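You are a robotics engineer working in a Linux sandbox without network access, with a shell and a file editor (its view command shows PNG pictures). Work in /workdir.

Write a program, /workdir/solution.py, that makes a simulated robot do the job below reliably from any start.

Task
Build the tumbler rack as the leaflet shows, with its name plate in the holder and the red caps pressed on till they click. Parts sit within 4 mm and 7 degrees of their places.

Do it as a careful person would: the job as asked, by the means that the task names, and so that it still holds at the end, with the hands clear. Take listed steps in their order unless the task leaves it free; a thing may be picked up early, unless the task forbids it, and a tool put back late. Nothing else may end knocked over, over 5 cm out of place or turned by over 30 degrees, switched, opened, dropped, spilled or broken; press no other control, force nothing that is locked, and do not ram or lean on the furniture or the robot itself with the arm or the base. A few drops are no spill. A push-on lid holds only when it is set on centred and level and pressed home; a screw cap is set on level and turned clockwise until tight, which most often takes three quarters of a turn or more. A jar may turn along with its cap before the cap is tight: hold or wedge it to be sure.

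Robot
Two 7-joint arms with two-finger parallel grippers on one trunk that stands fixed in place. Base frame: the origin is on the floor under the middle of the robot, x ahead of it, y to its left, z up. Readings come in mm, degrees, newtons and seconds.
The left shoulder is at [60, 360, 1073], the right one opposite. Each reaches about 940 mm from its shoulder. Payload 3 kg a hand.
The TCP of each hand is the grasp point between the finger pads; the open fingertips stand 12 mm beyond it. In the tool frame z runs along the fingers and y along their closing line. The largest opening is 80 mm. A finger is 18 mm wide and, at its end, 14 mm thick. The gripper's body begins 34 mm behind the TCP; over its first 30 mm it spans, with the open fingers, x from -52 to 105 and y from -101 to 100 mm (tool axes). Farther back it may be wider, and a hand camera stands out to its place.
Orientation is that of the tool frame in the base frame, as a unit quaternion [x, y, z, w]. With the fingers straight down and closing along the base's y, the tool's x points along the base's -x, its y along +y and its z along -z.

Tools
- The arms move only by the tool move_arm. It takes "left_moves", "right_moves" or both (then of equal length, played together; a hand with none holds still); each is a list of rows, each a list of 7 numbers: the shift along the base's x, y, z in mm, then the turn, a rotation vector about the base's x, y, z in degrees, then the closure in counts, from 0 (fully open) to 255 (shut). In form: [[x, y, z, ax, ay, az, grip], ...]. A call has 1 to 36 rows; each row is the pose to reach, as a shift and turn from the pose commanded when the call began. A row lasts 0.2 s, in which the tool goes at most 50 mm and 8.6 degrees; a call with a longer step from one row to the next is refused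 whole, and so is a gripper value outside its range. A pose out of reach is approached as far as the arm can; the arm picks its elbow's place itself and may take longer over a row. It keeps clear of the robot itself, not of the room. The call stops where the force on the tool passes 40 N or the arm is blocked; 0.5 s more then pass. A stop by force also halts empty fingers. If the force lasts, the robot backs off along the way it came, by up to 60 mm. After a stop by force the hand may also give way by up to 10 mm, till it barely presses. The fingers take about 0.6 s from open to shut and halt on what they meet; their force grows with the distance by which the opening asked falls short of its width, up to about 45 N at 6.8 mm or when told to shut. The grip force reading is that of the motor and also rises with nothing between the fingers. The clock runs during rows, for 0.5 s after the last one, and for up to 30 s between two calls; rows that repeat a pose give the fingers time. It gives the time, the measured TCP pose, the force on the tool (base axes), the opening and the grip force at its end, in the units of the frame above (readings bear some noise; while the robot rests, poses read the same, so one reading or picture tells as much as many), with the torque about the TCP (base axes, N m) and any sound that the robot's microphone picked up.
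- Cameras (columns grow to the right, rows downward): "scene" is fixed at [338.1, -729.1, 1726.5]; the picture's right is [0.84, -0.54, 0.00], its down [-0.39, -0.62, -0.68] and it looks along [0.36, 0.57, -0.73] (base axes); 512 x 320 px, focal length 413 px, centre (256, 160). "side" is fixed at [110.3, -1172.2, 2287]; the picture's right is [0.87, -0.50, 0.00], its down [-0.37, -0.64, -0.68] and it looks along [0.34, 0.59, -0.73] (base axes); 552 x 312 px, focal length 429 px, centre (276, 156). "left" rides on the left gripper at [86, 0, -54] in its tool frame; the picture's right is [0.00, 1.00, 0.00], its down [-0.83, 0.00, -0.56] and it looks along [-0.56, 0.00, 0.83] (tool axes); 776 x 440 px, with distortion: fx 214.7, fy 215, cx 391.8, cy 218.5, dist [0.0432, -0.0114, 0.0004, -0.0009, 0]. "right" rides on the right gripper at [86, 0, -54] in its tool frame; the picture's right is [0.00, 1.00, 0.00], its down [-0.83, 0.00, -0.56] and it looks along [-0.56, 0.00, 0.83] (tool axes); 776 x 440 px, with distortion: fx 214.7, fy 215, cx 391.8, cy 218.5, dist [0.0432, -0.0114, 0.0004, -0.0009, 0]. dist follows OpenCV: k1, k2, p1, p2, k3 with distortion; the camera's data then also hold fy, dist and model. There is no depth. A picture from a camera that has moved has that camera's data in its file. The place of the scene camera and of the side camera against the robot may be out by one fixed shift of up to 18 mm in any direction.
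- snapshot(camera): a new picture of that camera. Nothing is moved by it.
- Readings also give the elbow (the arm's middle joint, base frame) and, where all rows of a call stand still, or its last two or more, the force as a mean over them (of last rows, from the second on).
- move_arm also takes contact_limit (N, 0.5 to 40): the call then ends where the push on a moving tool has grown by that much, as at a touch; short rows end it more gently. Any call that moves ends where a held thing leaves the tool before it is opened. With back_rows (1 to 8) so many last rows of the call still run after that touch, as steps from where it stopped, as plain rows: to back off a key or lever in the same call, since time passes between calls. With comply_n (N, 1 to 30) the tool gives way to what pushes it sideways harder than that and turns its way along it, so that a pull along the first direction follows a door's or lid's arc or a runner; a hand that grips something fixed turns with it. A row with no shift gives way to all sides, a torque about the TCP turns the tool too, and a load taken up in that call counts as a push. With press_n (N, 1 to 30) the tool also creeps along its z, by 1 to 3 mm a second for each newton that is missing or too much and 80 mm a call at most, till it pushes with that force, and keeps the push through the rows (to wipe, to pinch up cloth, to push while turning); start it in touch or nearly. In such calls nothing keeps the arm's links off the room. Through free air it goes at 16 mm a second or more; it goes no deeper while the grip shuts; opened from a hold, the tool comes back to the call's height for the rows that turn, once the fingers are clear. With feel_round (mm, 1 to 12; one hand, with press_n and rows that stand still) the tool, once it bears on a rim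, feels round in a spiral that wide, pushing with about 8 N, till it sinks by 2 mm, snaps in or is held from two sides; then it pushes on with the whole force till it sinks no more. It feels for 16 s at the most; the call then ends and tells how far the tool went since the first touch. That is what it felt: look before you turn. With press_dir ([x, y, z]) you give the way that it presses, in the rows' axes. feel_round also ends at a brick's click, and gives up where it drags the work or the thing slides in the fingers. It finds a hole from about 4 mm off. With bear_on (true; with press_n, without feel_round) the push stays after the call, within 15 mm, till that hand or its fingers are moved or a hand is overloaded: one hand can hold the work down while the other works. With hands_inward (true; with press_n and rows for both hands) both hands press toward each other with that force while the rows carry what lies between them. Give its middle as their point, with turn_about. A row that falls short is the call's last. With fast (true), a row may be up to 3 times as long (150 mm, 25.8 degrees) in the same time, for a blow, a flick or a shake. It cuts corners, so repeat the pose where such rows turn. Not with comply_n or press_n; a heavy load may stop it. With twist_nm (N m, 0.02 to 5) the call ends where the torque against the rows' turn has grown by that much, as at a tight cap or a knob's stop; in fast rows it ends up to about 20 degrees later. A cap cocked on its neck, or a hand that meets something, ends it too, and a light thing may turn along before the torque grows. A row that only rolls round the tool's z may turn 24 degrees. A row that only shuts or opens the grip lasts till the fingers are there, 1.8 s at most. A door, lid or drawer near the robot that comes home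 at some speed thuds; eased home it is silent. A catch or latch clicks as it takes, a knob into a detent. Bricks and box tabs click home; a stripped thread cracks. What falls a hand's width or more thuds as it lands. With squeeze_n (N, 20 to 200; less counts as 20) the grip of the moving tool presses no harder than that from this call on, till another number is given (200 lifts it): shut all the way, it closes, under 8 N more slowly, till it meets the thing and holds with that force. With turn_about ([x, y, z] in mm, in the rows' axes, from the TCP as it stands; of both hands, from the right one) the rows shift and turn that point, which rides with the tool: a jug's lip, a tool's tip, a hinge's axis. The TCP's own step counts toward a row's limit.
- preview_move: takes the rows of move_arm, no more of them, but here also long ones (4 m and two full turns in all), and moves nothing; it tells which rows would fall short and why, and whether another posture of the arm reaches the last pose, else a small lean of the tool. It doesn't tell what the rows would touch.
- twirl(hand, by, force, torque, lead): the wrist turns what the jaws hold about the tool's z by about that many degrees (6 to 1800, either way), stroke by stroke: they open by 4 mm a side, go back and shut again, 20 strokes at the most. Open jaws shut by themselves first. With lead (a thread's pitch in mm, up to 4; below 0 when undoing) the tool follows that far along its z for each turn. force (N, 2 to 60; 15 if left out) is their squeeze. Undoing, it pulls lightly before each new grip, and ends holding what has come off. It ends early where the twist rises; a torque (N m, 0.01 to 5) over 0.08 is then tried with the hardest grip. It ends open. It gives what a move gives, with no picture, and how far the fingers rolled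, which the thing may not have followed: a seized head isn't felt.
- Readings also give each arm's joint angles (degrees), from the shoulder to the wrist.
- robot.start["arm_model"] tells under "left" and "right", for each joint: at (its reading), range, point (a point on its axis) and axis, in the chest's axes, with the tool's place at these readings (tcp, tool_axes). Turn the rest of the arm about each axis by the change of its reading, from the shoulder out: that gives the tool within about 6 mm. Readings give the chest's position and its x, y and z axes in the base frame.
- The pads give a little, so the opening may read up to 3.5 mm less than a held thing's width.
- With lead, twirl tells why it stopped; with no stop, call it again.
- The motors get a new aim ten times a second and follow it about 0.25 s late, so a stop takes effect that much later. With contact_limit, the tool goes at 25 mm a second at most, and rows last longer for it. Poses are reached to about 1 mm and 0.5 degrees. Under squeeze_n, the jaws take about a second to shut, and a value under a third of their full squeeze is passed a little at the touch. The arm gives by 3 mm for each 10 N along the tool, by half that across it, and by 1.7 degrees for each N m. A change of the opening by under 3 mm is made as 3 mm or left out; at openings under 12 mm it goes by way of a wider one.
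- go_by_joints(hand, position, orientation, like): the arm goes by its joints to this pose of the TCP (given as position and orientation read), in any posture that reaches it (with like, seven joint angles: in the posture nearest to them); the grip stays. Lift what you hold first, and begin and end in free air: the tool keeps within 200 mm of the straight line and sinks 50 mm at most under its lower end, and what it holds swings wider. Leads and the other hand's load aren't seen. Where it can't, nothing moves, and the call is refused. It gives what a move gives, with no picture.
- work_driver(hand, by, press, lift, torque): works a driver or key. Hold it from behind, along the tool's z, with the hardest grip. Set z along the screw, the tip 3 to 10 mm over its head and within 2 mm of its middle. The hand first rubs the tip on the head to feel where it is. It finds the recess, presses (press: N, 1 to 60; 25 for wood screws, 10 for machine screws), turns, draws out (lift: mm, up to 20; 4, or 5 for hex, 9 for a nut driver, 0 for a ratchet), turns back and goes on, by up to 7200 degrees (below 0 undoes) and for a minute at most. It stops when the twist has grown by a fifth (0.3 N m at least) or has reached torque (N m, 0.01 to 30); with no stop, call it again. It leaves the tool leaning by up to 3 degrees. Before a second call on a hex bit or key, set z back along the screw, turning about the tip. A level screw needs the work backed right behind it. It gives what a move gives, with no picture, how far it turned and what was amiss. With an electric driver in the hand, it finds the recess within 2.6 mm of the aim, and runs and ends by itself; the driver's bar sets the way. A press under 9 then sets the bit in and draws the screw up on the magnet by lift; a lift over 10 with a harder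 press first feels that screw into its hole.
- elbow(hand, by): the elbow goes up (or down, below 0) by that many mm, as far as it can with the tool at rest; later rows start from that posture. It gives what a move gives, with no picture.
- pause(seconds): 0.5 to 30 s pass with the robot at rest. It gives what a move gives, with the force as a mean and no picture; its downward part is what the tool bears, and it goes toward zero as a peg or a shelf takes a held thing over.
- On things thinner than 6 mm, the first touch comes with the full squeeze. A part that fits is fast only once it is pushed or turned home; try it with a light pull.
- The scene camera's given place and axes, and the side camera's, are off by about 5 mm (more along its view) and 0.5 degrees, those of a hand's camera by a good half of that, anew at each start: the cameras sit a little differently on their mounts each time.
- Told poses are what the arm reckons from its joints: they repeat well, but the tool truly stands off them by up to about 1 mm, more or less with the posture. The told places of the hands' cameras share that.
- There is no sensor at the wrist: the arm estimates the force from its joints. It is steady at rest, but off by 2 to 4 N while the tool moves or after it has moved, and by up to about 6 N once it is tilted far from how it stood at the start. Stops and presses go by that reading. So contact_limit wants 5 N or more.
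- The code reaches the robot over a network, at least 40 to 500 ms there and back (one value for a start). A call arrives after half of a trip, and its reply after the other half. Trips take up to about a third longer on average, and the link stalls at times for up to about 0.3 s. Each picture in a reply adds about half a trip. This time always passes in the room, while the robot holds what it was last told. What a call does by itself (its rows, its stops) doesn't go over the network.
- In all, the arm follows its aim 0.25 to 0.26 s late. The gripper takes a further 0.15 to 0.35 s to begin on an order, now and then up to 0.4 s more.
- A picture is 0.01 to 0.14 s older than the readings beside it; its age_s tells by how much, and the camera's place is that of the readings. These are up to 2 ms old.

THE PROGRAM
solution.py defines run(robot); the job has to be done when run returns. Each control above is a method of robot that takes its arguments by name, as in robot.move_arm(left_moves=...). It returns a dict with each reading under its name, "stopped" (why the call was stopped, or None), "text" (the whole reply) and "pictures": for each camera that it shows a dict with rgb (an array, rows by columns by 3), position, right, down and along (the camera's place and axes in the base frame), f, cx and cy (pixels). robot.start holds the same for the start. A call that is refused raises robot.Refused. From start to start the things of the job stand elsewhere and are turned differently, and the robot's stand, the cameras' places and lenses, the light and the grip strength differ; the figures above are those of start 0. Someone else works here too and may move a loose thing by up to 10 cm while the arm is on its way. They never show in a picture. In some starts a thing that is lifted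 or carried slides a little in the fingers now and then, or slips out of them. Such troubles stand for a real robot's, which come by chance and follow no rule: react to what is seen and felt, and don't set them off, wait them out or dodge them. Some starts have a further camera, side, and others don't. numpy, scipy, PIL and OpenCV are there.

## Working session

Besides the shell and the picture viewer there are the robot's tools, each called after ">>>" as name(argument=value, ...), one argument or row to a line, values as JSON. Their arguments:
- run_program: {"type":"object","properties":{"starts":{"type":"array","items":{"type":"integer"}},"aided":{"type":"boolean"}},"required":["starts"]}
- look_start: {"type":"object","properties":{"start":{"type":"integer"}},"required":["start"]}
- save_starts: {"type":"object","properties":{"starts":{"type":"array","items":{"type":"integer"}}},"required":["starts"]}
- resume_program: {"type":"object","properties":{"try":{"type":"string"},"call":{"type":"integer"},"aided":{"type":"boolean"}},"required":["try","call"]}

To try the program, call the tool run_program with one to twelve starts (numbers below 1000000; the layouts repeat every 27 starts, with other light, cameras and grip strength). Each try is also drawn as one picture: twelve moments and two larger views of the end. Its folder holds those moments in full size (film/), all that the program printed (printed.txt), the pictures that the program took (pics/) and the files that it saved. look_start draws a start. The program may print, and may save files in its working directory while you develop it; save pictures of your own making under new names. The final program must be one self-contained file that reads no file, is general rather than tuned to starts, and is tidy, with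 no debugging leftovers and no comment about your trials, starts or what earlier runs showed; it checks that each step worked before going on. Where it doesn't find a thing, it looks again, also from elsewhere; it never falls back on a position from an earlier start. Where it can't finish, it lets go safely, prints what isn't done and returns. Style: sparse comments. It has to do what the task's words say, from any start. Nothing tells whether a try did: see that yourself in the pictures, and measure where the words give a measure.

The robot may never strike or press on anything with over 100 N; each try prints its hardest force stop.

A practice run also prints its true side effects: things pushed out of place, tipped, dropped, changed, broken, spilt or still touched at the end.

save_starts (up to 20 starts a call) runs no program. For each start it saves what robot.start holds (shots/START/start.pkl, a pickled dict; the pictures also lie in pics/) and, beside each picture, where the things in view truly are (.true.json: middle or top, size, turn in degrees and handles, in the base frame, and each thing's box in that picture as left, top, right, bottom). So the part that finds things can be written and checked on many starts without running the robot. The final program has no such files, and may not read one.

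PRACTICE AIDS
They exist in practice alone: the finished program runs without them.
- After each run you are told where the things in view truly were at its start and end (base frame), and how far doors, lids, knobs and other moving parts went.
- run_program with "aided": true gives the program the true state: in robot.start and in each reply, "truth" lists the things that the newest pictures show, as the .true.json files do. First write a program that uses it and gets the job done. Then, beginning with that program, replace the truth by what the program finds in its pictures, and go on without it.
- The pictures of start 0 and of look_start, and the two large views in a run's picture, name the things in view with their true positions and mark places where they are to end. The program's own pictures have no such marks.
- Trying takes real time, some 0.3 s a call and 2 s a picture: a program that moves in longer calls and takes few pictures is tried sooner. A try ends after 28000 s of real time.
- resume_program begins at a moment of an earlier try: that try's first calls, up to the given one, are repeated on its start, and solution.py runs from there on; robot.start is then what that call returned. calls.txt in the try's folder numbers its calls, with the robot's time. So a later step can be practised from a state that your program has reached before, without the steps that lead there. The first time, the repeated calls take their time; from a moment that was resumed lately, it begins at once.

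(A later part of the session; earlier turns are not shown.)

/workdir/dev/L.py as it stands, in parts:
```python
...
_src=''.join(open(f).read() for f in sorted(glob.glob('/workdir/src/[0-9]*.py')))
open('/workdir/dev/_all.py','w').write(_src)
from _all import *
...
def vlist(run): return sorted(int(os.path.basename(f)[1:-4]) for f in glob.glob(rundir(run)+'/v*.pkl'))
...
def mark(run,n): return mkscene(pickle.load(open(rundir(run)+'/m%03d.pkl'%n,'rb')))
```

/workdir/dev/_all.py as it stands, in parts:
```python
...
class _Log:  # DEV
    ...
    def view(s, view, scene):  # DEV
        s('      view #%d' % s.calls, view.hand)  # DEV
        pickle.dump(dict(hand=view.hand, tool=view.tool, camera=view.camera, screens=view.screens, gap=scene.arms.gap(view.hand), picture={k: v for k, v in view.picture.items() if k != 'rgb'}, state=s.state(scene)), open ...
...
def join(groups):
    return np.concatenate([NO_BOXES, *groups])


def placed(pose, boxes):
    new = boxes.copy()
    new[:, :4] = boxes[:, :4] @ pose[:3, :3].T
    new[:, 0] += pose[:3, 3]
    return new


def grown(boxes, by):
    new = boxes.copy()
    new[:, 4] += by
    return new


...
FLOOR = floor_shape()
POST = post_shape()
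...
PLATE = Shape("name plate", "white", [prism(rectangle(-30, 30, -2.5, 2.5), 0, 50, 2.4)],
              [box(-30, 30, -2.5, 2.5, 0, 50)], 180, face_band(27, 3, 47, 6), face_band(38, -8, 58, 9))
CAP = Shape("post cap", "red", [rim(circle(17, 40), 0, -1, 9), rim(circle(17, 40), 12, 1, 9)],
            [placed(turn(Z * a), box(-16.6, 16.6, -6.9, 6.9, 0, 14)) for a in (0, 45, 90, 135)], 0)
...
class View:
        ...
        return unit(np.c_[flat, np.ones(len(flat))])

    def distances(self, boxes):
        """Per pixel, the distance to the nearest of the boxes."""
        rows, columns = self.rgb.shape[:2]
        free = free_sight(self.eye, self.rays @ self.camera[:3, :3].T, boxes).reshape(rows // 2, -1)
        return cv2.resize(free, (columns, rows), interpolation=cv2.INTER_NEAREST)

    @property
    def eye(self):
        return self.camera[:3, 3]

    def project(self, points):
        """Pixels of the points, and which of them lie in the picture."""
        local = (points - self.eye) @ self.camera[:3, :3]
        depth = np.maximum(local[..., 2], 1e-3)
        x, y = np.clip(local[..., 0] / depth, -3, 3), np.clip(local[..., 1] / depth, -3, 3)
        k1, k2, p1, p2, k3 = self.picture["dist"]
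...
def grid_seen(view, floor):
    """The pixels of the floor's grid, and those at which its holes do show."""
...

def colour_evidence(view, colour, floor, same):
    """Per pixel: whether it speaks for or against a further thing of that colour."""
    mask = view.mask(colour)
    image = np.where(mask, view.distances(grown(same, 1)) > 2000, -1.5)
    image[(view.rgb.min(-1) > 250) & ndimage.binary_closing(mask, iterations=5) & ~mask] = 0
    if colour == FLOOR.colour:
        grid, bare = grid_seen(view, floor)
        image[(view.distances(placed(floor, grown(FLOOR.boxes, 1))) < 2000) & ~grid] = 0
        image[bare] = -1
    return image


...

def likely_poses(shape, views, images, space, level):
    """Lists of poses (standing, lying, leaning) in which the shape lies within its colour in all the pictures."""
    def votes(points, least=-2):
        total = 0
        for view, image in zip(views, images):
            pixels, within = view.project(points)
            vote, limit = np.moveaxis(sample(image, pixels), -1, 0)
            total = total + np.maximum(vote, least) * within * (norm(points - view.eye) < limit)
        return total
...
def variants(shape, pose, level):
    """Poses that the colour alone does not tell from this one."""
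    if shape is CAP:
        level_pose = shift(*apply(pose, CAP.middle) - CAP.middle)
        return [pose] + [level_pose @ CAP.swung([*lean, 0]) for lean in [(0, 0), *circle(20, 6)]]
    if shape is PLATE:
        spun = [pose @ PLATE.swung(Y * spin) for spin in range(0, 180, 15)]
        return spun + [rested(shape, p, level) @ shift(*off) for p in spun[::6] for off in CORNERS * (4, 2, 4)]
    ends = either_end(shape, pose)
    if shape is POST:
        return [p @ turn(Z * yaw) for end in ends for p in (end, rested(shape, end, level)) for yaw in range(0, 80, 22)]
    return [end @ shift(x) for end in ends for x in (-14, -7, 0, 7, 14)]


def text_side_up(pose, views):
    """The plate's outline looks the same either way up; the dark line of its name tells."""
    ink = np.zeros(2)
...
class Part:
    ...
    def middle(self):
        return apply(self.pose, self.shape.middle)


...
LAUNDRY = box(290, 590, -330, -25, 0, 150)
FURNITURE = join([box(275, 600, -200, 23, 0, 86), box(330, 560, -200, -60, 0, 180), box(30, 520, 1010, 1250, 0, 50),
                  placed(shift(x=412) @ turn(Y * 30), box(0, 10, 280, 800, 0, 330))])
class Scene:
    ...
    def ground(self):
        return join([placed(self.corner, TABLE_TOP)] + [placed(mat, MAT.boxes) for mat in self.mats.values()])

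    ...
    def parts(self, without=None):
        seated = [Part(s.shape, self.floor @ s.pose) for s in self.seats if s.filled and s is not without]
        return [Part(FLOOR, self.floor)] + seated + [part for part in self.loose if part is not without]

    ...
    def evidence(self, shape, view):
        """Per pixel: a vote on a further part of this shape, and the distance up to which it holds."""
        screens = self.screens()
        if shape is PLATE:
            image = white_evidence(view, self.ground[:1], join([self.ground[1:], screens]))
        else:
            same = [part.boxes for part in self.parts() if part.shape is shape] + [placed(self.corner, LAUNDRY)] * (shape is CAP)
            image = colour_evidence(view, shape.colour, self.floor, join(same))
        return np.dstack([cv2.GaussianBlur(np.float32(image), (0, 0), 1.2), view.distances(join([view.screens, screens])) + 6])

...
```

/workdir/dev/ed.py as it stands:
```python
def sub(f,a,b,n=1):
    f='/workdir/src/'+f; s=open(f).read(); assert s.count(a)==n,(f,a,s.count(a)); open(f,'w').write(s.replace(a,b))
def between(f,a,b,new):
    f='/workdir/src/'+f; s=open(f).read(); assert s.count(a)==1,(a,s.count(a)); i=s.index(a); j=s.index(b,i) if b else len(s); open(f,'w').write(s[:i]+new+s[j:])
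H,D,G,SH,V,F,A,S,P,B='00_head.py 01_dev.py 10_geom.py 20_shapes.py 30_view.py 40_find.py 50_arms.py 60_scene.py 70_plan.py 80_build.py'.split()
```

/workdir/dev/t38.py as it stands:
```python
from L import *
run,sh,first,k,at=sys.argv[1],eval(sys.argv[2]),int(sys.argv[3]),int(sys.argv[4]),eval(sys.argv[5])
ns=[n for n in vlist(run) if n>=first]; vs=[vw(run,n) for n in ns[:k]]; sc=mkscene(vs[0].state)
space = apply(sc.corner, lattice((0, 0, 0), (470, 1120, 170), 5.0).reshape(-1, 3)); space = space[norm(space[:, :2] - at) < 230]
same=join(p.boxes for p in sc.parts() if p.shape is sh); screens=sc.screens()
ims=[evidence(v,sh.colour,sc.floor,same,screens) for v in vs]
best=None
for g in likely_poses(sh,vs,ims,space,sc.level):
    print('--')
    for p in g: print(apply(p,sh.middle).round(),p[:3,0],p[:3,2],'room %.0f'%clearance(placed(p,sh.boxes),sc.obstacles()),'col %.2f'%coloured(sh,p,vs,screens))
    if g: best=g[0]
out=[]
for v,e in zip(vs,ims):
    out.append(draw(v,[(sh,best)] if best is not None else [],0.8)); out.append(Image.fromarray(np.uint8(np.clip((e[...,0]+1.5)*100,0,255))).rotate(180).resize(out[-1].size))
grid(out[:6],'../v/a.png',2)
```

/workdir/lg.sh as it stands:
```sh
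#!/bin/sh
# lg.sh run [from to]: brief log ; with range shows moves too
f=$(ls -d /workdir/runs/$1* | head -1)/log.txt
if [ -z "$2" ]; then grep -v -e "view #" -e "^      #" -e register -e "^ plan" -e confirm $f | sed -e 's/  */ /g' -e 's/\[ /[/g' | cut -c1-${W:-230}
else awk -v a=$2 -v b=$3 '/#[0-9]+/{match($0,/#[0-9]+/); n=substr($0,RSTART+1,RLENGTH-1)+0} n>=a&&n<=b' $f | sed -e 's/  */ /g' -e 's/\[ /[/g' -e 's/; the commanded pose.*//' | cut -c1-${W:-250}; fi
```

View /workdir/v/a.png

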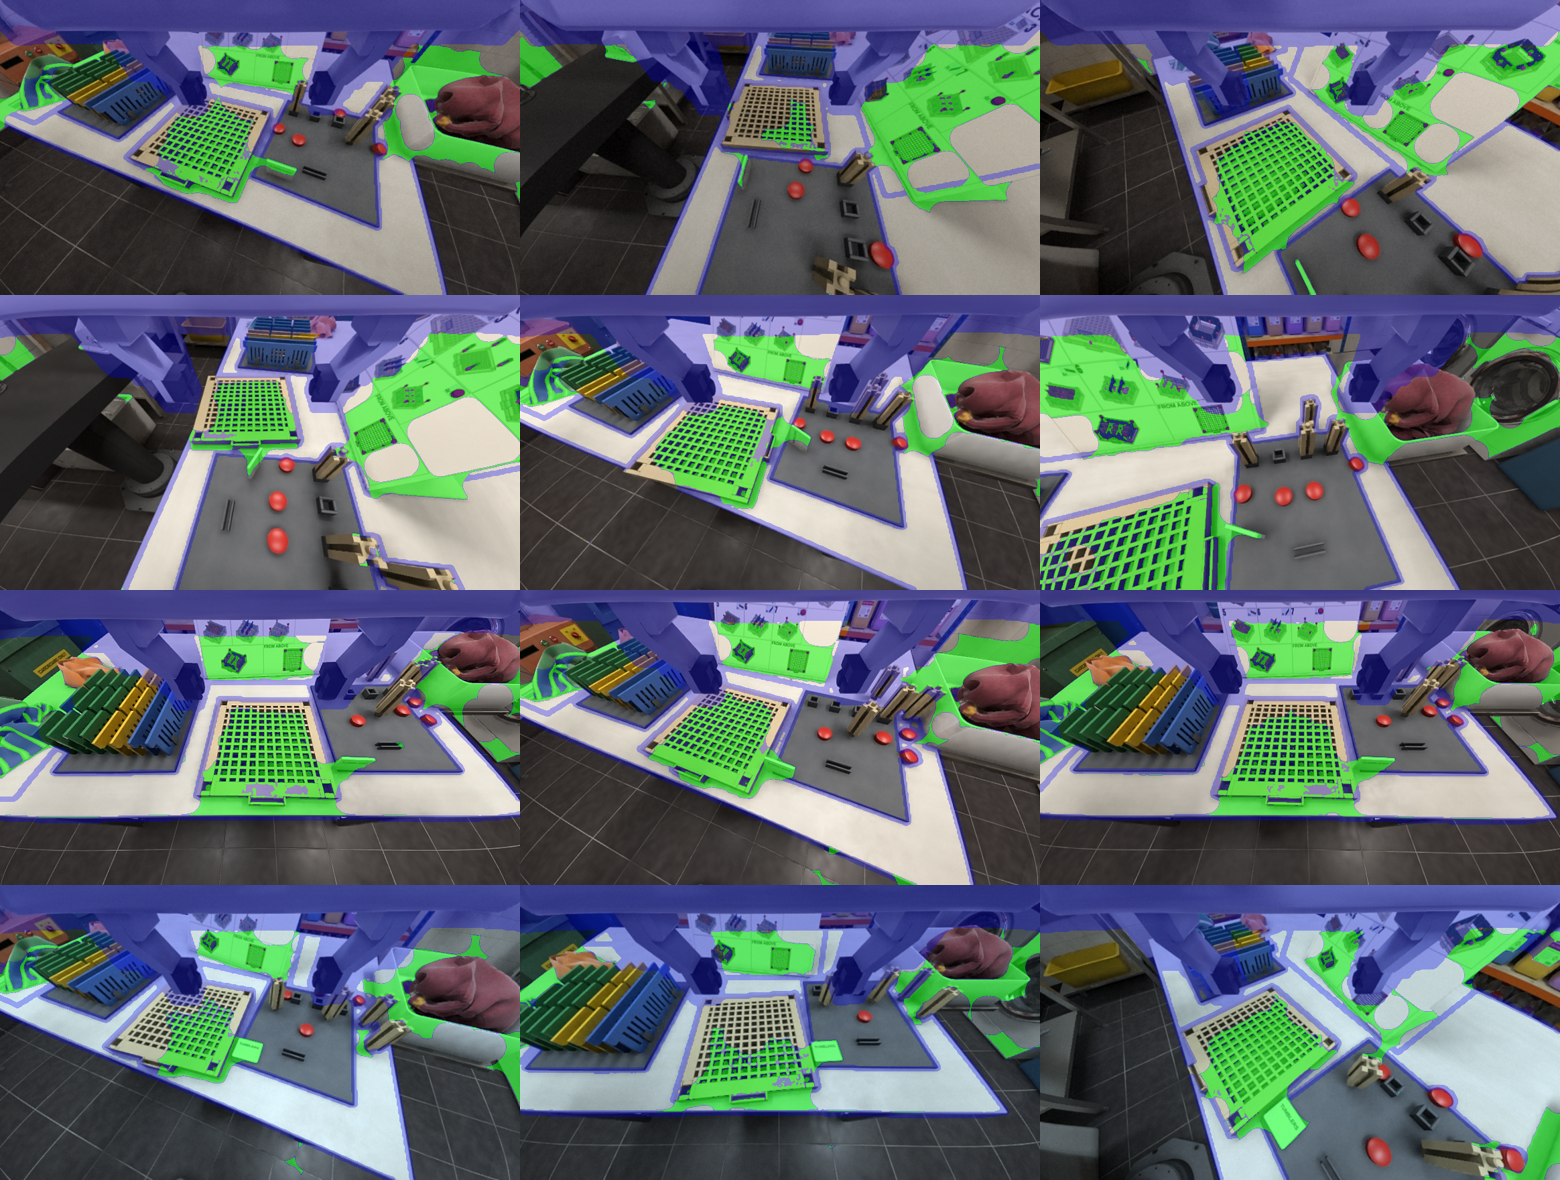

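```bash
cd /workdir/dev; python3 - <<'E'
s=open('L.py').read()
s=s.replace("open('/workdir/dev/_all.py','w').write(_src)","if open('/workdir/dev/_all.py').read()!=_src:\n    _t='/workdir/dev/_all%d.tmp'%os.getpid(); open(_t,'w').write(_src); os.replace(_t,'/workdir/dev/_all.py')")
open('L.py','w').write(s)
from ed import *
between(F,'def colour_evidence(','def likely_poses','''def colour_evidence(view, colour, same):
    """Per pixel: whether it speaks for or against a further thing of that colour."""
    mask = view.mask(colour)
    image = np.where(mask, ~view.shows(grown(same, 1)), -1.5)
    image[(view.rgb.min(-1) > 250) & ndimage.binary_closing(mask, iterations=5) & ~mask] = 0
    return image


def white_evidence(view, table, things, unknown):
    """The same for a thing as white as the table, which shows by edges that the darker things do not explain."""
    def morphed(image, operation, size):
        return cv2.morphologyEx(np.float32(image), operation, cv2.getStructuringElement(cv2.MORPH_ELLIPSE, (size, size)))

    _, saturation, value = view.hsv
    bare, unknown = view.shows(table) & ~view.shows(things), view.shows(join([view.screens, unknown]))
    plain = morphed(bare, cv2.MORPH_GRADIENT, 11) + morphed(unknown, cv2.MORPH_DILATE, 11) == 0
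    grey = np.clip((0.14 - cv2.blur(saturation, (3, 3))) / 0.05, 0, 1)
    light = morphed(np.maximum(grey * value / np.percentile(value, 92), 0.5), cv2.MORPH_OPEN, 3)
    edges = plain & (morphed(np.log(light), cv2.MORPH_GRADIENT, 3) > 0.08)
    return np.where(morphed(edges, cv2.MORPH_CLOSE, 41) > 0, grey, -1.5 * plain)


''')
sub(V,'''    @property
    def eye(self):''','''    def shows(self, boxes):
        return self.distances(boxes) < 2000

    @property
    def eye(self):''')
between(S,'''        if shape is PLATE:
            image = white''','''        return np.dstack([cv2.Gauss''','''        if shape is PLATE:
            furniture = grown(placed(self.corner, FURNITURE), 8)
            image = white_evidence(view, self.ground[:1], join([self.ground[1:], screens]), furniture)
        else:
            same = [part.boxes for part in self.parts() if part.shape is shape] + [placed(self.corner, LAUNDRY)] * (shape is CAP)
            image = colour_evidence(view, shape.colour, join(same))
        if shape in (POST, PLATE):
            grid, bare = grid_seen(view, self.floor)
            image[view.shows(placed(self.floor, grown(FLOOR.boxes, 1))) & ~grid & ((image > 0) | (shape is POST))] = 0
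            image[bare] = -1
''')
E
python3 t44.py pic 0 2 4 6; (python3 t44.py 0 1 2 3 > o1.txt &  python3 t44.py 4 5 6 7 8 > o2.txt; wait); cat o1.txt o2.txt
```

```text
028_start9 32 3 4s [array([ 1.,  0., -0.])] ink [5.05 0.25] | found name plate [ 657.72 -207.83  747.85] yaw 88.5 tilt 0.1 0.91 293 0.50 0
028_start9 66 3 3s [array([1., 0., 0.])] ink [0.1 6.6] | found name plate [ 657.59 -207.64  748.18] yaw 88.8 tilt 0.1 0.83 423 0.50 0
028_start11 60 3 4s [array([-1.,  1.,  0.])] ink [0.05 9.21] | found name plate [ 714.2  -214.13  778.25] yaw -62.7 tilt 90.0 0.84 330 0.50 0
028_start11 91 3 6s [array([-1.,  1.,  1.])] ink [0.21 9.08] | found name plate [ 714.01 -214.17  778.84] yaw -18.8 tilt 90.0 0.82 334 0.50 0
028_start16 35 3 5s [array([-0., -0., -0.])] ink [9.05 0.03] | found name plate [ 630.56 -171.01  747.8 ] yaw -92.3 tilt 0.1 0.87 401 0.50 0
028_start16 64 3 5s [array([-10.,   5.,   6.])] ink [23.21  7.41] | found name plate [ 628.2  -172.45  801.85] yaw -82.9 tilt 158.0 0.63 423 0.50 0
023_start39 41 3 4s [array([49.,  2.,  0.])] ink [ 0.02 69.24] | found name plate [ 636.2  -134.19  751.08] yaw 93.7 tilt 90.0 0.82 372 0.50 0
023_start39 71 3 4s [array([0., 0., 0.])] ink [ 0.05 67.71] | found name plate [ 630.41 -128.92  751.27] yaw 80.8 tilt 90.0 0.84 372 0.50 0
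023_start39 336 3 4s [array([-0.,  0., -0.])] ink [ 0.03 63.05] | found name plate [ 727.97 -207.69  750.88] yaw 94.6 tilt 89.8 0.80 366 0.50 0
```

View /workdir/v/a.png

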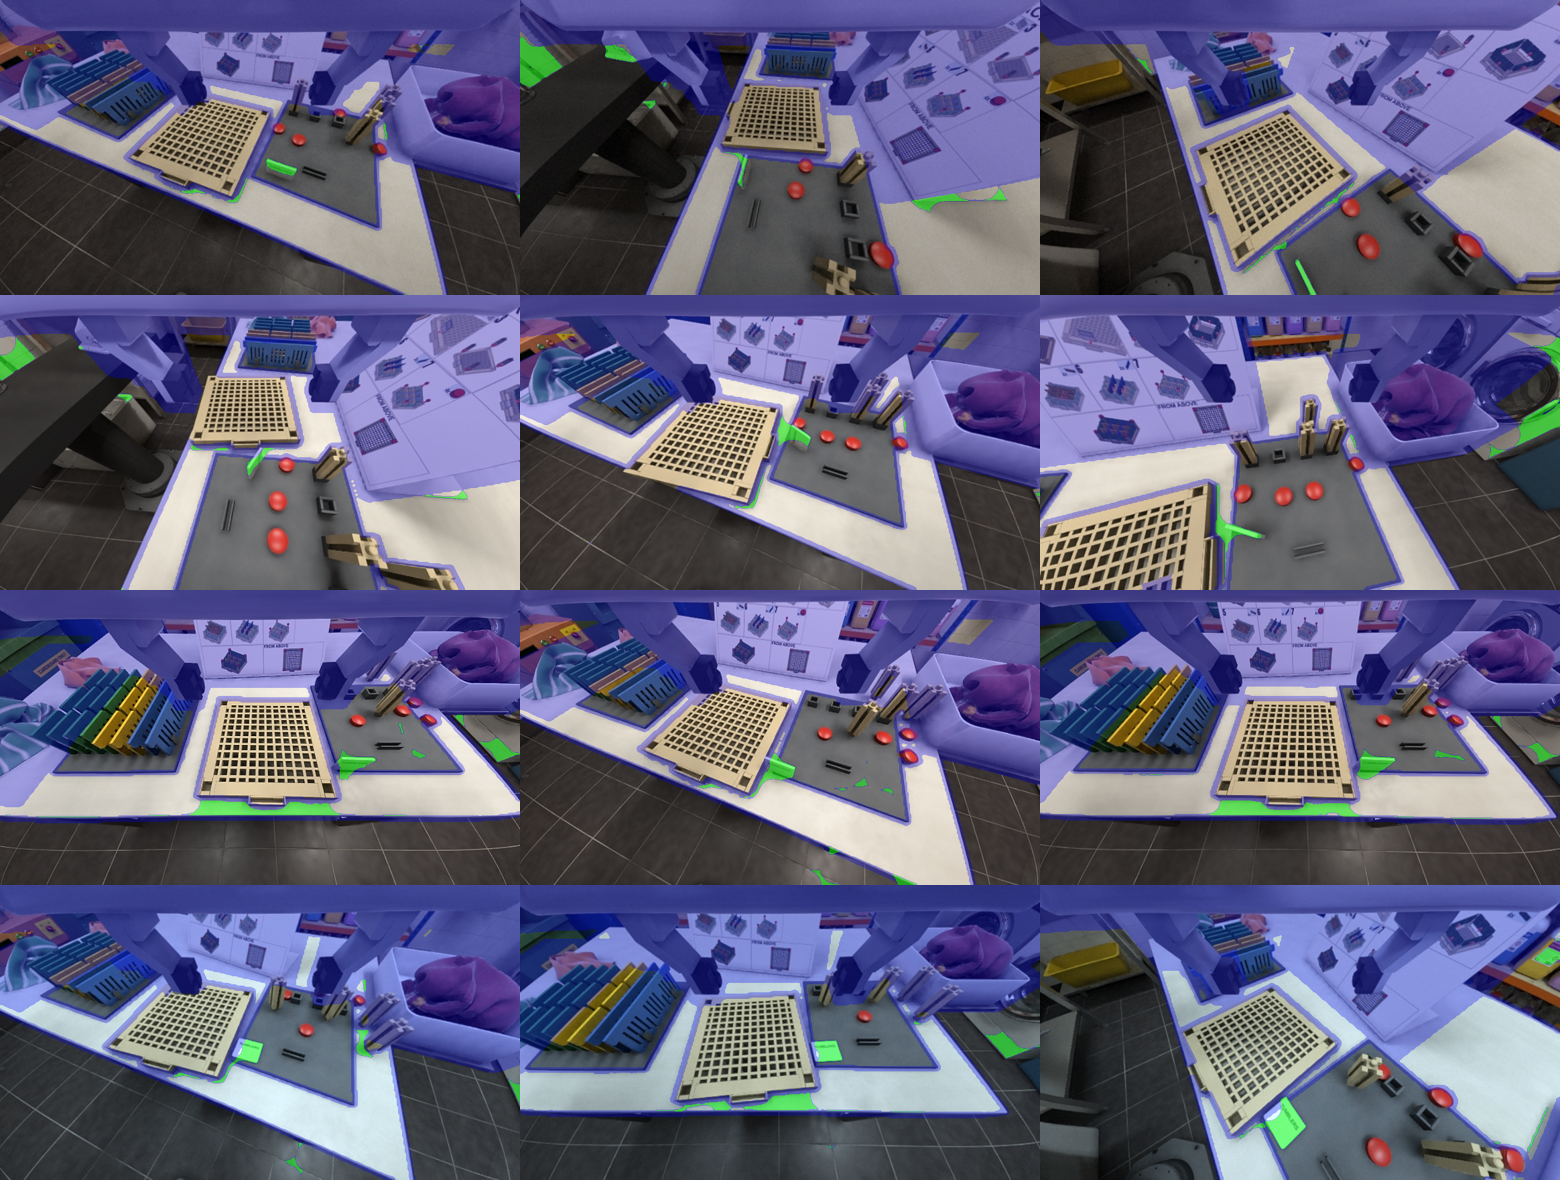

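```bash
cd /workdir; grep -h -m1 "name plate \[" runs/*/log.txt | awk '{print $(NF-3)}' | sort | uniq -c | tr '\n' ' '; echo; for a in "028_start2 318" "028_start4 187" "028_start8 236" "028_start14 259"; do set -- $a; echo == $a; W=170 ./lg.sh $1 $2 $(($2+32)) | grep -v -e "^ #" -e "view #" -e " mat " -e register | head -14; done; cd dev; python3 -c "
from L import *
for r,n in (('028_start2',318),('028_start4',187),('028_start8',236),('028_start14',259)): print(r,[k for k in vlist(r) if k>=n][:16]); print([(p.shape.name,p.middle.round()) for p in mark(r,n).loose])"
```

```text
      1 0.0       5 0.1       1 0.2       1 0.3       5 0.80       2 0.81       4 0.83       3 0.84       3 0.86       4 0.87       3 0.88       6 0.89       4 0.90       4 0.91       2 0.92       1 yaw 
== 028_start2 318
 unwound right [-2.5, -6.1, -5.7, 135.3, -0.9, 51.2, -7.8]
 found lower divider [782.8 327.3 747.4] yaw -5.5 tilt 0.0 0.76 350 0.89 0
 not rack wall [790.7 424. 748.6] yaw -6.0 tilt 0.4 0.26 284 0.00 0
 not rack wall [801.1 450. 748. ] yaw -2.8 tilt 0.3 0.30 244 0.00 0
 not rack wall [592.7 29.5 809.2] yaw -88.1 tilt 26.1 0.80 768 0.95 0
 not rack wall [789.3 389. 748. ] yaw -5.1 tilt 0.2 0.21 294 0.00 0
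 not rack wall [790.1 420.2 748.3] yaw -4.7 tilt 0.1 0.14 304 0.01 0
 not rack wall [800.1 442.6 748.2] yaw -7.2 tilt 0.3 0.25 271 0.02 0
 not rack wall [592.8 29.5 809.2] yaw -88.1 tilt 26.1 0.79 1280 0.91 0
 not rack wall [791.7 388.4 748.2] yaw -5.4 tilt 0.2 0.24 170 0.00 0
 not rack wall [789.8 420. 748.2] yaw -4.5 tilt 0.1 0.09 169 0.00 0
 not rack wall [796.5 443.4 747.9] yaw -6.7 tilt 0.3 0.19 145 0.03 0
 not rack wall [592.8 29.4 809. ] yaw -88.1 tilt 26.0 0.78 1878 0.91 0
 not rack wall [787.2 387.6 748.3] yaw -4.4 tilt 0.3 0.13 453 0.00 0
== 028_start4 187
 not corner post [708.9 -104.3 761.9] yaw 96.6 tilt 90.0 0.78 1736 0.96 0
 not corner post [708.9 -104.3 761.9] yaw -83.4 tilt 90.0 0.78 1740 0.95 0
 not corner post [709. -104.3 761.9] yaw -83.4 tilt 90.0 0.78 1738 0.95 0
SETBACK no way is found to bring the next corner post to its place 
MARK 187 1163 s real
 not corner post [806.8 349.5 758. ] yaw -90.1 tilt 89.6 0.56 99 0.74 0
 not corner post [708.7 -104.2 762.2] yaw -83.3 tilt 90.0 0.74 544 0.94 0
 not corner post [708.7 -104.2 762.2] yaw 96.7 tilt 90.0 0.75 544 0.95 0
 not corner post [708.6 -104.2 762.2] yaw -83.3 tilt 90.0 0.75 544 0.94 0
 not corner post [708.7 -104.2 762.1] yaw -83.4 tilt 89.9 0.76 908 0.95 0
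 not corner post [708.7 -104.3 762.1] yaw 96.6 tilt 89.9 0.75 908 0.95 0
 not corner post [708.7 -104.3 762.1] yaw -83.4 tilt 89.9 0.76 908 0.95 0
 not corner post [708.9 -104.3 762. ] yaw 96.6 tilt 90.0 0.77 1704 0.96 0
 not corner post [708.8 -104.3 762. ] yaw 96.6 tilt 90.0 0.77 1704 0.96 0
== 028_start8 236
 confirm rack wall 0.28 220 0.58 [-0. -4.8 1.1 -0.2 -0.4 -0. ]
SETBACK the rack wall is no longer where it was 
MARK 236 1107 s real
 not rack wall [768.7 364.6 748.7] yaw -0.6 tilt 0.8 0.32 390 0.34 0
 not rack wall [673. 175.8 760.4] yaw -41.6 tilt 83.7 0.78 594 0.97 0
 not rack wall [673. 175.8 760.4] yaw 138.3 tilt 83.7 0.78 594 0.97 0
 not rack wall [673. 175.8 760.4] yaw 138.4 tilt 83.7 0.78 594 0.97 0
 not rack wall [768.7 364.6 748.7] yaw -0.6 tilt 0.8 0.32 390 0.34 0
 not rack wall [672.8 175.7 760. ] yaw -41.6 tilt 83.5 0.79 1024 0.97 0
 not rack wall [672.8 175.7 760. ] yaw 138.4 tilt 83.5 0.79 1024 0.97 0
 not rack wall [672.8 175.7 760. ] yaw -41.6 tilt 83.5 0.78 1025 0.97 0
 not rack wall [766.6 320.3 747.7] yaw -0.6 tilt 0.1 0.12 422 0.00 0
 not rack wall [766.2 342.1 748. ] yaw -0.5 tilt 1.6 0.16 398 0.00 0
 not rack wall [672.9 175.8 759.9] yaw 138.4 tilt 83.5 0.77 1520 0.98 0
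== 028_start14 259
 confirm lower divider 0.25 139 0.13 [1. 3.2 -0.4 1.1 0.4 -1. ]
SETBACK the lower divider is no longer where it was 
MARK 259 1186 s real
SETBACK no way is found to bring the next lower divider to its place 
MARK 288 1374 s real
028_start2 [322, 324, 327, 330, 332, 334, 336, 338, 340, 342, 344, 346, 348, 350, 352, 354]
[('upper divider', array([774., 234., 787.])), ('upper divider', array([777., 265., 787.])), ('lower divider', array([779., 296., 787.])), ('post cap', array([ 775., -379.,  755.]))]
028_start4 [187, 189, 191, 193, 195, 197, 200, 202, 204, 206, 208, 210, 212, 214, 216, 218]
[('upper divider', array([776., 276., 787.])), ('upper divider', array([776., 308., 787.])), ('lower divider', array([775., 338., 787.])), ('lower divider', array([776., 370., 787.])), ('rack wall', array([775., 400., 788.])), ('rack wall', array([775., 431., 788.])), ('rack wall', array([775., 462., 788.])), ('rack wall', array([775., 493., 788.])), ('post cap', array([ 790., -319.,  755.])), ('post cap', array([ 930., -297.,  755.])), ('post cap', array([ 781., -249.,  755.])), ('post cap', array([ 820., -111.,  755.]))]
028_start8 [236, 238, 240, 242, 244, 247, 249, 251, 253, 255, 257, 259, 261, 263, 265, 271]
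[('upper divider', array([764., 190., 786.])), ('upper divider', array([765., 222., 786.])), ('lower divider', array([765., 253., 786.])), ('lower divider', array([765., 284., 786.])), ('rack wall', array([765., 377., 787.])), ('rack wall', array([766., 408., 787.])), ('post cap', array([ 828., -342.,  755.])), ('post cap', array([ 774., -305.,  755.])), ('post cap', array([ 775., -243.,  755.])), ('post cap', array([ 917., -404.,  755.]))]
028_start14 [259, 261, 263, 265, 267, 269, 271, 273, 276, 278, 280, 282, 284, 286, 288, 290]
[('upper divider', array([761., 238., 787.])), ('upper divider', array([762., 269., 787.])), ('post cap', array([ 815., -266.,  755.])), ('post cap', array([ 775., -379.,  755.])), ('post cap', array([ 863., -348.,  755.])), ('post cap', array([ 768., -446.,  748.]))]
```

```bash
cd /workdir/dev; sed -i 's/^same=join.*/screens=sc.screens()/; s/^ims=.*/ims=[sc.evidence(sh,v) for v in vs]/' t38.py; grep -n "DROP\|SETBACK" ../runs/028_start14/log.txt | tail -6 | cut -c1-140; python3 t38.py 028_start14 LOWER 259 5 667,233
```

```text
353:SETBACK the lower divider slipped out 
377:SETBACK the fingers missed the lower divider 
385:SETBACK the lower divider is no longer where it was 
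428:SETBACK no way is found to bring the next lower divider to its place 
475:SETBACK no way is found to bring the next lower divider to its place 
517:SETBACK no way is found to bring the next lower divider to its place 
--
[655. 220. 766.] [ 0.74 -0.67 -0.01] [-0.04 -0.05  1.  ] room -22 col 0.92
[676. 248. 766.] [ 0.84 -0.54 -0.  ] [0.01 0.   1.  ] room -27 col 0.90
[694. 189. 758.] [ 0.72 -0.69  0.13] [-0.12  0.07  0.99] room -35 col 0.97
--
[673. 234. 756.] [ 0.81 -0.58  0.04] [-0.58 -0.8   0.13] room -19 col 0.96
[672. 235. 759.] [ 0.82 -0.57  0.07] [-0.58 -0.81  0.1 ] room -16 col 0.91
[681. 231. 784.] [ 0.72 -0.66 -0.23] [-0.7  -0.65 -0.3 ] room -24 col 0.92
--
[673. 234. 756.] [-0.81  0.58 -0.05] [ 0.58  0.8  -0.13] room -17 col 0.96
[668. 233. 771.] [-0.82  0.55 -0.14] [-0.46 -0.8  -0.39] room -41 col 0.96
[664. 226. 784.] [-0.82  0.56 -0.12] [-0.34 -0.64 -0.69] room -21 col 0.96
[665. 233. 767.] [ 0.86 -0.51 -0.01] [-0.4  -0.66 -0.64] room -36 col 0.96
[671. 228. 740.] [ 0.82 -0.57  0.03] [ 0.49  0.68 -0.54] room -27 col 0.95
[717. 176. 772.] [ 0.83 -0.52 -0.2 ] [0.31 0.12 0.94] room -28 col 0.97
```

View /workdir/v/a.png

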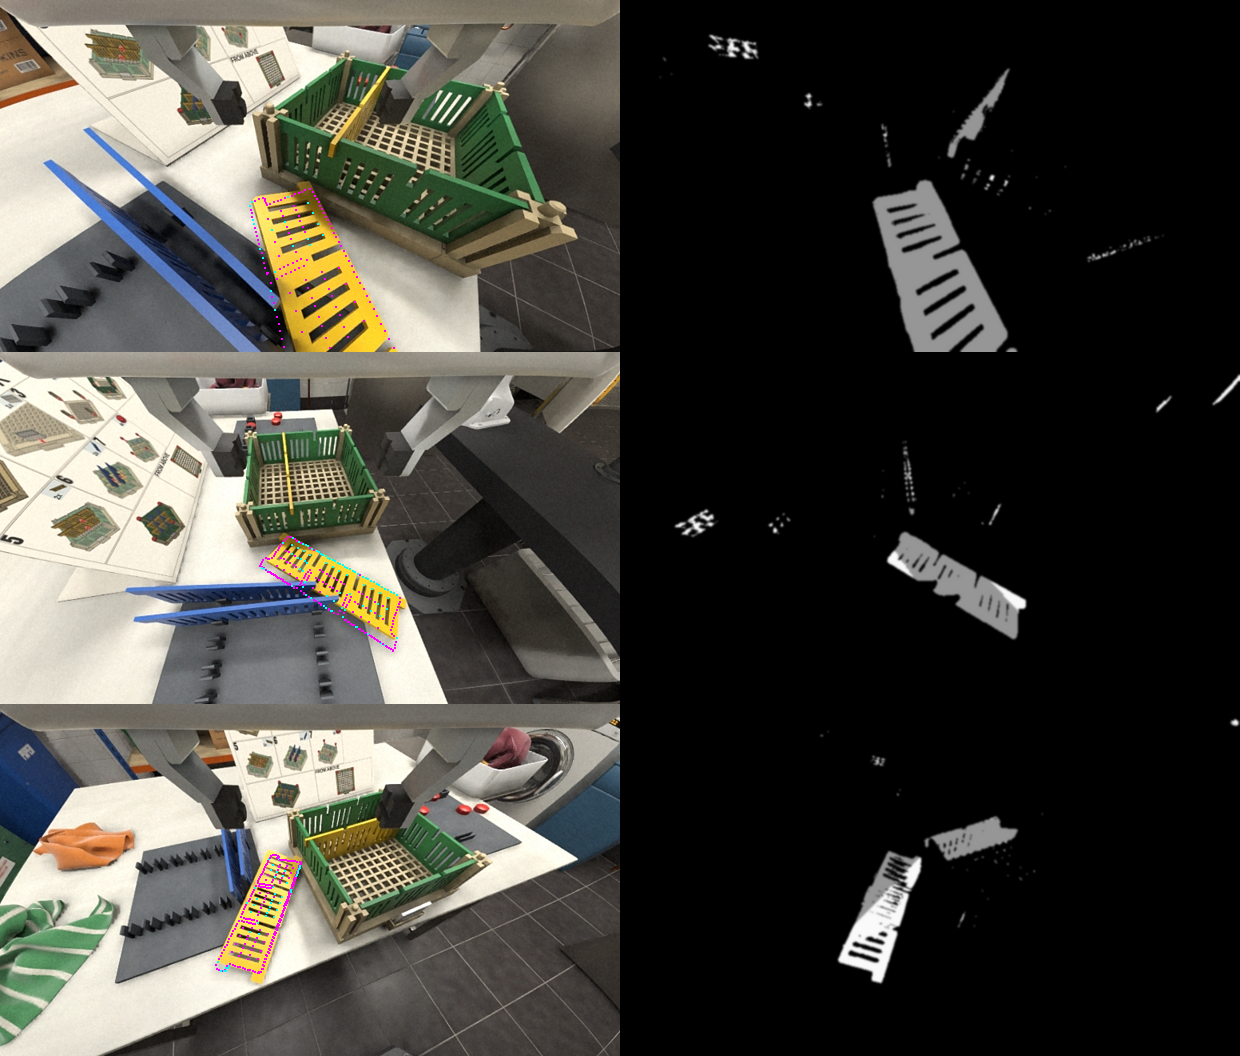

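```bash
cd /workdir/dev; python3 t38.py 028_start14 LOWER 261 5 667,233; cd ..; W=200 ./lg.sh 028_start14 232 272 | grep -v -e "^ #.*gap 7[0-9]" -e "view #" | cut -c1-190
```

```text
--
[662. 232. 762.] [-0.65  0.76 -0.01] [0.03 0.03 1.  ] room -26 col 0.92
[668. 209. 758.] [-0.78  0.63  0.03] [0.04 0.01 1.  ] room -29 col 0.92
[667. 242. 766.] [-0.93  0.37 -0.06] [-0.12 -0.14  0.98] room -24 col 0.91
[704. 201. 755.] [ 0.59 -0.81  0.07] [0.04 0.12 0.99] room -34 col 0.85
--
[671. 231. 768.] [ 0.82 -0.56  0.1 ] [-0.5  -0.79 -0.36] room -40 col 0.97
[665. 233. 768.] [ 0.81 -0.58  0.11] [-0.49 -0.76 -0.42] room -42 col 0.95
[728. 189. 743.] [ 0.81 -0.59 -0.03] [-0.5  -0.71  0.49] room -22 col 0.80
--
[671. 231. 768.] [ 0.81 -0.57  0.11] [0.5  0.78 0.37] room -33 col 0.97
[670. 231. 768.] [-0.82  0.57 -0.1 ] [0.5  0.78 0.37] room -33 col 0.96
[670. 230. 767.] [-0.82  0.57 -0.1 ] [-0.5  -0.78 -0.37] room -39 col 0.95
[662. 208. 742.] [-0.83  0.55 -0.11] [-0.12  0.01  0.99] room -49 col 0.95
[681. 220. 750.] [-0.75  0.65  0.12] [ 0.36  0.55 -0.75] room -35 col 0.88
[709. 193. 735.] [ 0.77 -0.62 -0.1 ] [-0.35 -0.56  0.75] room -48 col 0.90
[671. 248. 790.] [-0.82  0.52 -0.26] [-0.42 -0.22  0.88] room -37 col 0.87
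[663. 247. 741.] [-0.93  0.32  0.19] [-0.28 -0.27 -0.92] room -60 col 0.90
 #232 t431 l 2 [762.8 331.3 848.9] [1. 0. -1.] err [-0.3 -0.4 1.4 -0. -0.3 0.3] F [0.3 -0.2 0.2] M gap 17.70 q [3 42 -1 90 0 48 2] 
 #233 t434 l 2 [762.8 331.3 816.5] [1. 0. -1.] err [0.2 0.5 -0.5 0.2 0.2 -0.2] F [-0.4 0.4 1.6] M [0.03, -0.07, 0.1] gap 17.70 q [3 46 -1 88 0 46 2] {'contact_limit': 8} 
 #234 t435 l 1 [762.9 331.5 816.3] [1. 0. -1.] err [0.2 0.1 -0.2 0.2 0.1 -0.1] F [-0.3 0.1 1.7] M gap 4.60 q [3 46 -1 88 0 46 2] 
 #235 t436 l 3 [762.9 331.5 844.3] [1. 0. -1.] err [0.3 -0. -0.4 0.1 0.1 -0.1] F [-0.4 0.4 -2. ] M gap 4.60 q [3 43 -1 89 0 48 2] 
 #236 t439 l 10 [763. 331.5 912.2] [1. -0. -36.] err [0.5 0.1 0. 0. 0. 0.2] F [-0.2 -0.7 -1. ] M gap 4.60 q [-2 37 6 89 -5 54 -30] 
 plan lower divider left 0.65 from [763.6 332.6 844.6] yaw -35.9 tilt 0.8 to [656.4 -0.2 764. ] yaw -87.6 tilt 0.0 seat grasp [0.3 -0. 67.6] (5, 80.0) [1. -0. 0. -36.] [0. 0. -0. -88.] 101.8
DROP ('lower divider', 1) 2 16 [719.7 250.9 859.9] yaw -62.5 tilt 0.3
SETBACK the lower divider slipped out 
MARK 238 1094 s real
 #239 t445 l 9 [730. 240. 997.] [-0. 0. -95.] err [0.6 0.4 0. 0.2 -0. -0.2] F [0.4 -0.1 -0.1] M gap 80.00 q [-5 28 18 92 -10 62 -79] 
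 #241 t449 l 16 [780. 280. 997.] [0. -0. 10.] err [0.7 0. 0.5 -0.2 0.1 -0.1] F [-0.8 1.2 -1.2] M gap 80.00 q [6 36 1 78 0 67 16] 
 #243 t452 l 7 [600. 180. 997.] [-0. -0. -20.] err [-0.3 0.2 0.5 -0.1 0. 0.2] F [-0.2 -0.5 -0.9] M gap 80.00 q [10 8 8 120 -1 52 0] 
 register left 0.72 0.62 792 [0.1 -0. 0.4 -0.1 -0.1 -0.1]
 mat left 0.83 406 0.82 [0.4 -0.5 -0. -0. 0. -0.1]
 mat right 0.74 186 0.74 [-1. 1.1 0. 0. -0. -0.2]
 not lower divider [762.9 305.1 747.4] yaw -1.3 tilt 0.3 0.16 768 0.21 0
 not lower divider [763.3 331.1 748. ] yaw -0.8 tilt 0.3 0.17 684 0.18 0
 not lower divider [762.5 362.5 747.9] yaw -0.9 tilt 0.1 0.11 729 0.07 0
 found lower divider [723.1 258.6 830.6] yaw 121.7 tilt 86.7 0.84 760 0.90 0
PLAN lower divider left 20.16 from [723.1 258.6 830.6] yaw 121.7 tilt 86.7 to [703.9 20.2 1005.5] yaw 136.2 tilt 51.1 HANDOVER grasp [77. -5.3 39. ] (np.float64(78.0), np.float64(86.0)) [-7.
 #247 t463 l 7 [652.3 305.8 885.6] [-7. -0. -58.] err [0. -0.1 0.4 0.3 0. -0.1] F [0.1 0.1 -0.6] M gap 80.00 q [-4 22 8 118 5 39 -59] 
 confirm lower divider 0.87 265 0.86 [-0.2 -0.1 -0. -0.1 0.1 -0. ]
 #249 t465 l 2 [654.7 307.8 869.6] [-9. 4. -59.] err [0.5 0.2 -0.3 -0.1 -0.4 -0.3] F [0. -0.8 1.2] M gap 80.00 q [-6 26 10 114 8 44 -62] 
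 #250 t468 l 2 [653. 306.8 834.9] [-9. 4. -59.] err [0.2 -0.4 0.9 0.3 0.4 0.3] F [-0.7 0.5 2. ] M [-0.1, 0.06, 0.23] gap 80.00 q [-6 30 9 114 7 41 -61] {'contact_limit': 8} 
 #251 t469 l 1 [647.1 303.2 835.4] [-9. 4. -59.] err [-0.4 1. -0.5 -0.1 -0. -0.2] F [0.1 -0.2 0.3] M [0.07, 0.17, 0.24] gap 80.00 q [-6 29 10 116 8 40 -62] {'contact_limit': 8} 
 #252 t470 l 1 [644.7 301.2 831.1] [-7. 0. -59.] err [-0.1 -0. -0.8 -0.1 0.2 0.2] F [-1.2 -0.2 1.7] M [0.03, 0.06, 0.13] gap 80.00 q [-4 28 8 119 5 33 -59] {'contact_limit': 8} 
 #253 t473 l 1 [644.7 301.2 830.8] [-7. 0. -58.] err [0.4 -0.7 -0.3 0.3 0.1 -0.1] F [-0.6 0.6 0.4] M gap 4.60 q [-3 28 8 119 5 33 -58] 
SETBACK the fingers missed the lower divider 
 #254 t474 l 1 [644.8 301. 830.7] [-7. 0. -58.] err [-0. 0. 0.4 -0.1 0. 0. ] F [0. 0.7 -0.5] M gap 17.70 q [-4 28 8 119 5 33 -59] 
 #255 t476 l 4 [648.3 303.1 896. ] [-7. 0. -58.] err [-0.9 -0.1 -0.6 -0. -0. -0. ] F [0. -0.2 -0.6] M gap 17.70 q [-4 21 9 119 6 40 -59] 
MARK 255 1174 s real
PLAN lower divider left 20.28 from [722.9 258.5 830.6] yaw 121.7 tilt 86.5 to [677.8 29.6 923.1] yaw -166.2 tilt 46.4 HANDOVER grasp [-77. -5.3 39. ] (np.float64(78.0), np.float64(86.0)) [-7
 #258 t481 l 8 [732.7 175.3 900.7] [-7. 0. -59.] err [-0.3 -0. -0.4 -0. 0.1 0.1] F [-0.5 0.7 0. ] M gap 80.00 q [6 36 10 93 1 50 -45] 
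 confirm lower divider 0.25 139 0.13 [1. 3.2 -0.4 1.1 0.4 -1. ]
SETBACK the lower divider is no longer where it was 
MARK 259 1186 s real
 #260 t484 l 10 [710. 240. 1009.] [-0. 0. -95.] err [-0.1 -0.4 0.7 -0.1 -0.1 0.1] F [0.2 0.5 -0.1] M gap 80.00 q [-1 23 13 97 -6 61 -81] 
 #262 t488 l 12 [580. 180. 1009.] [-0. -0. -20.] err [-0.3 -0.5 0.5 -0.1 -0.1 -0.2] F [0.7 0.6 -0.6] M gap 80.00 q [9 4 10 123 -1 53 0] 
 #264 t491 l 7 [760. 280. 1009.] [0. -0. 10.] err [0.3 0.2 0.4 0.2 0. 0.1] F [0.2 0.9 -0.8] M gap 80.00 q [5 31 2 84 -1 66 17] 
 register left 0.79 0.62 909 [0.4 0. 0.3 -0. 0. 0.1]
 mat left 0.17 432 0.73 [12.7 6.6 -0. -0. 0. 1. ]
 mat right 0.83 172 0.83 [-0.3 1.8 0.1 0. -0. -0.2]
 #266 t499 l 8 [580. 380. 1009.] [-0. -0. -30.] err [-0.1 0. -0.4 -0.1 -0.2 0.1] F [-1.4 -0.6 -1.1] M gap 80.00 q [-5 0 3 129 0 51 -32] 
 #268 t502 l 9 [700. 90. 1009.] [-0. -0. -55.] err [0.2 -0.4 0. 0.4 0. 0.2] F [0.1 1. 0.1] M gap 80.00 q [12 30 14 87 -8 65 -28] 
 register left 0.80 0.62 1915 [-0.2 0.5 0.3 0.2 -0.1 0.2]
 mat left 0.71 733 0.72 [0.1 0.2 0. -0. -0. -0. ]
 mat right 0.86 292 0.85 [-0.6 1.6 0.1 0. -0. -0.2]
 #270 t513 l 10 [730. 440. 1009.] [-0. -0. -20.] err [-0.2 0.4 -0.1 0. 0. -0.4] F [-1. 0. -0.5] M gap 80.00 q [-8 25 1 93 -1 62 -27] 
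 #272 t517 l 12 [570. 20. 1009.] [-0. -0. -0.] err [-0.3 -0.3 0.3 -0.2 0. 0.1] F [-0.3 0.2 -1.1] M gap 80.00 q [21 15 14 109 -4 57 36] 
```

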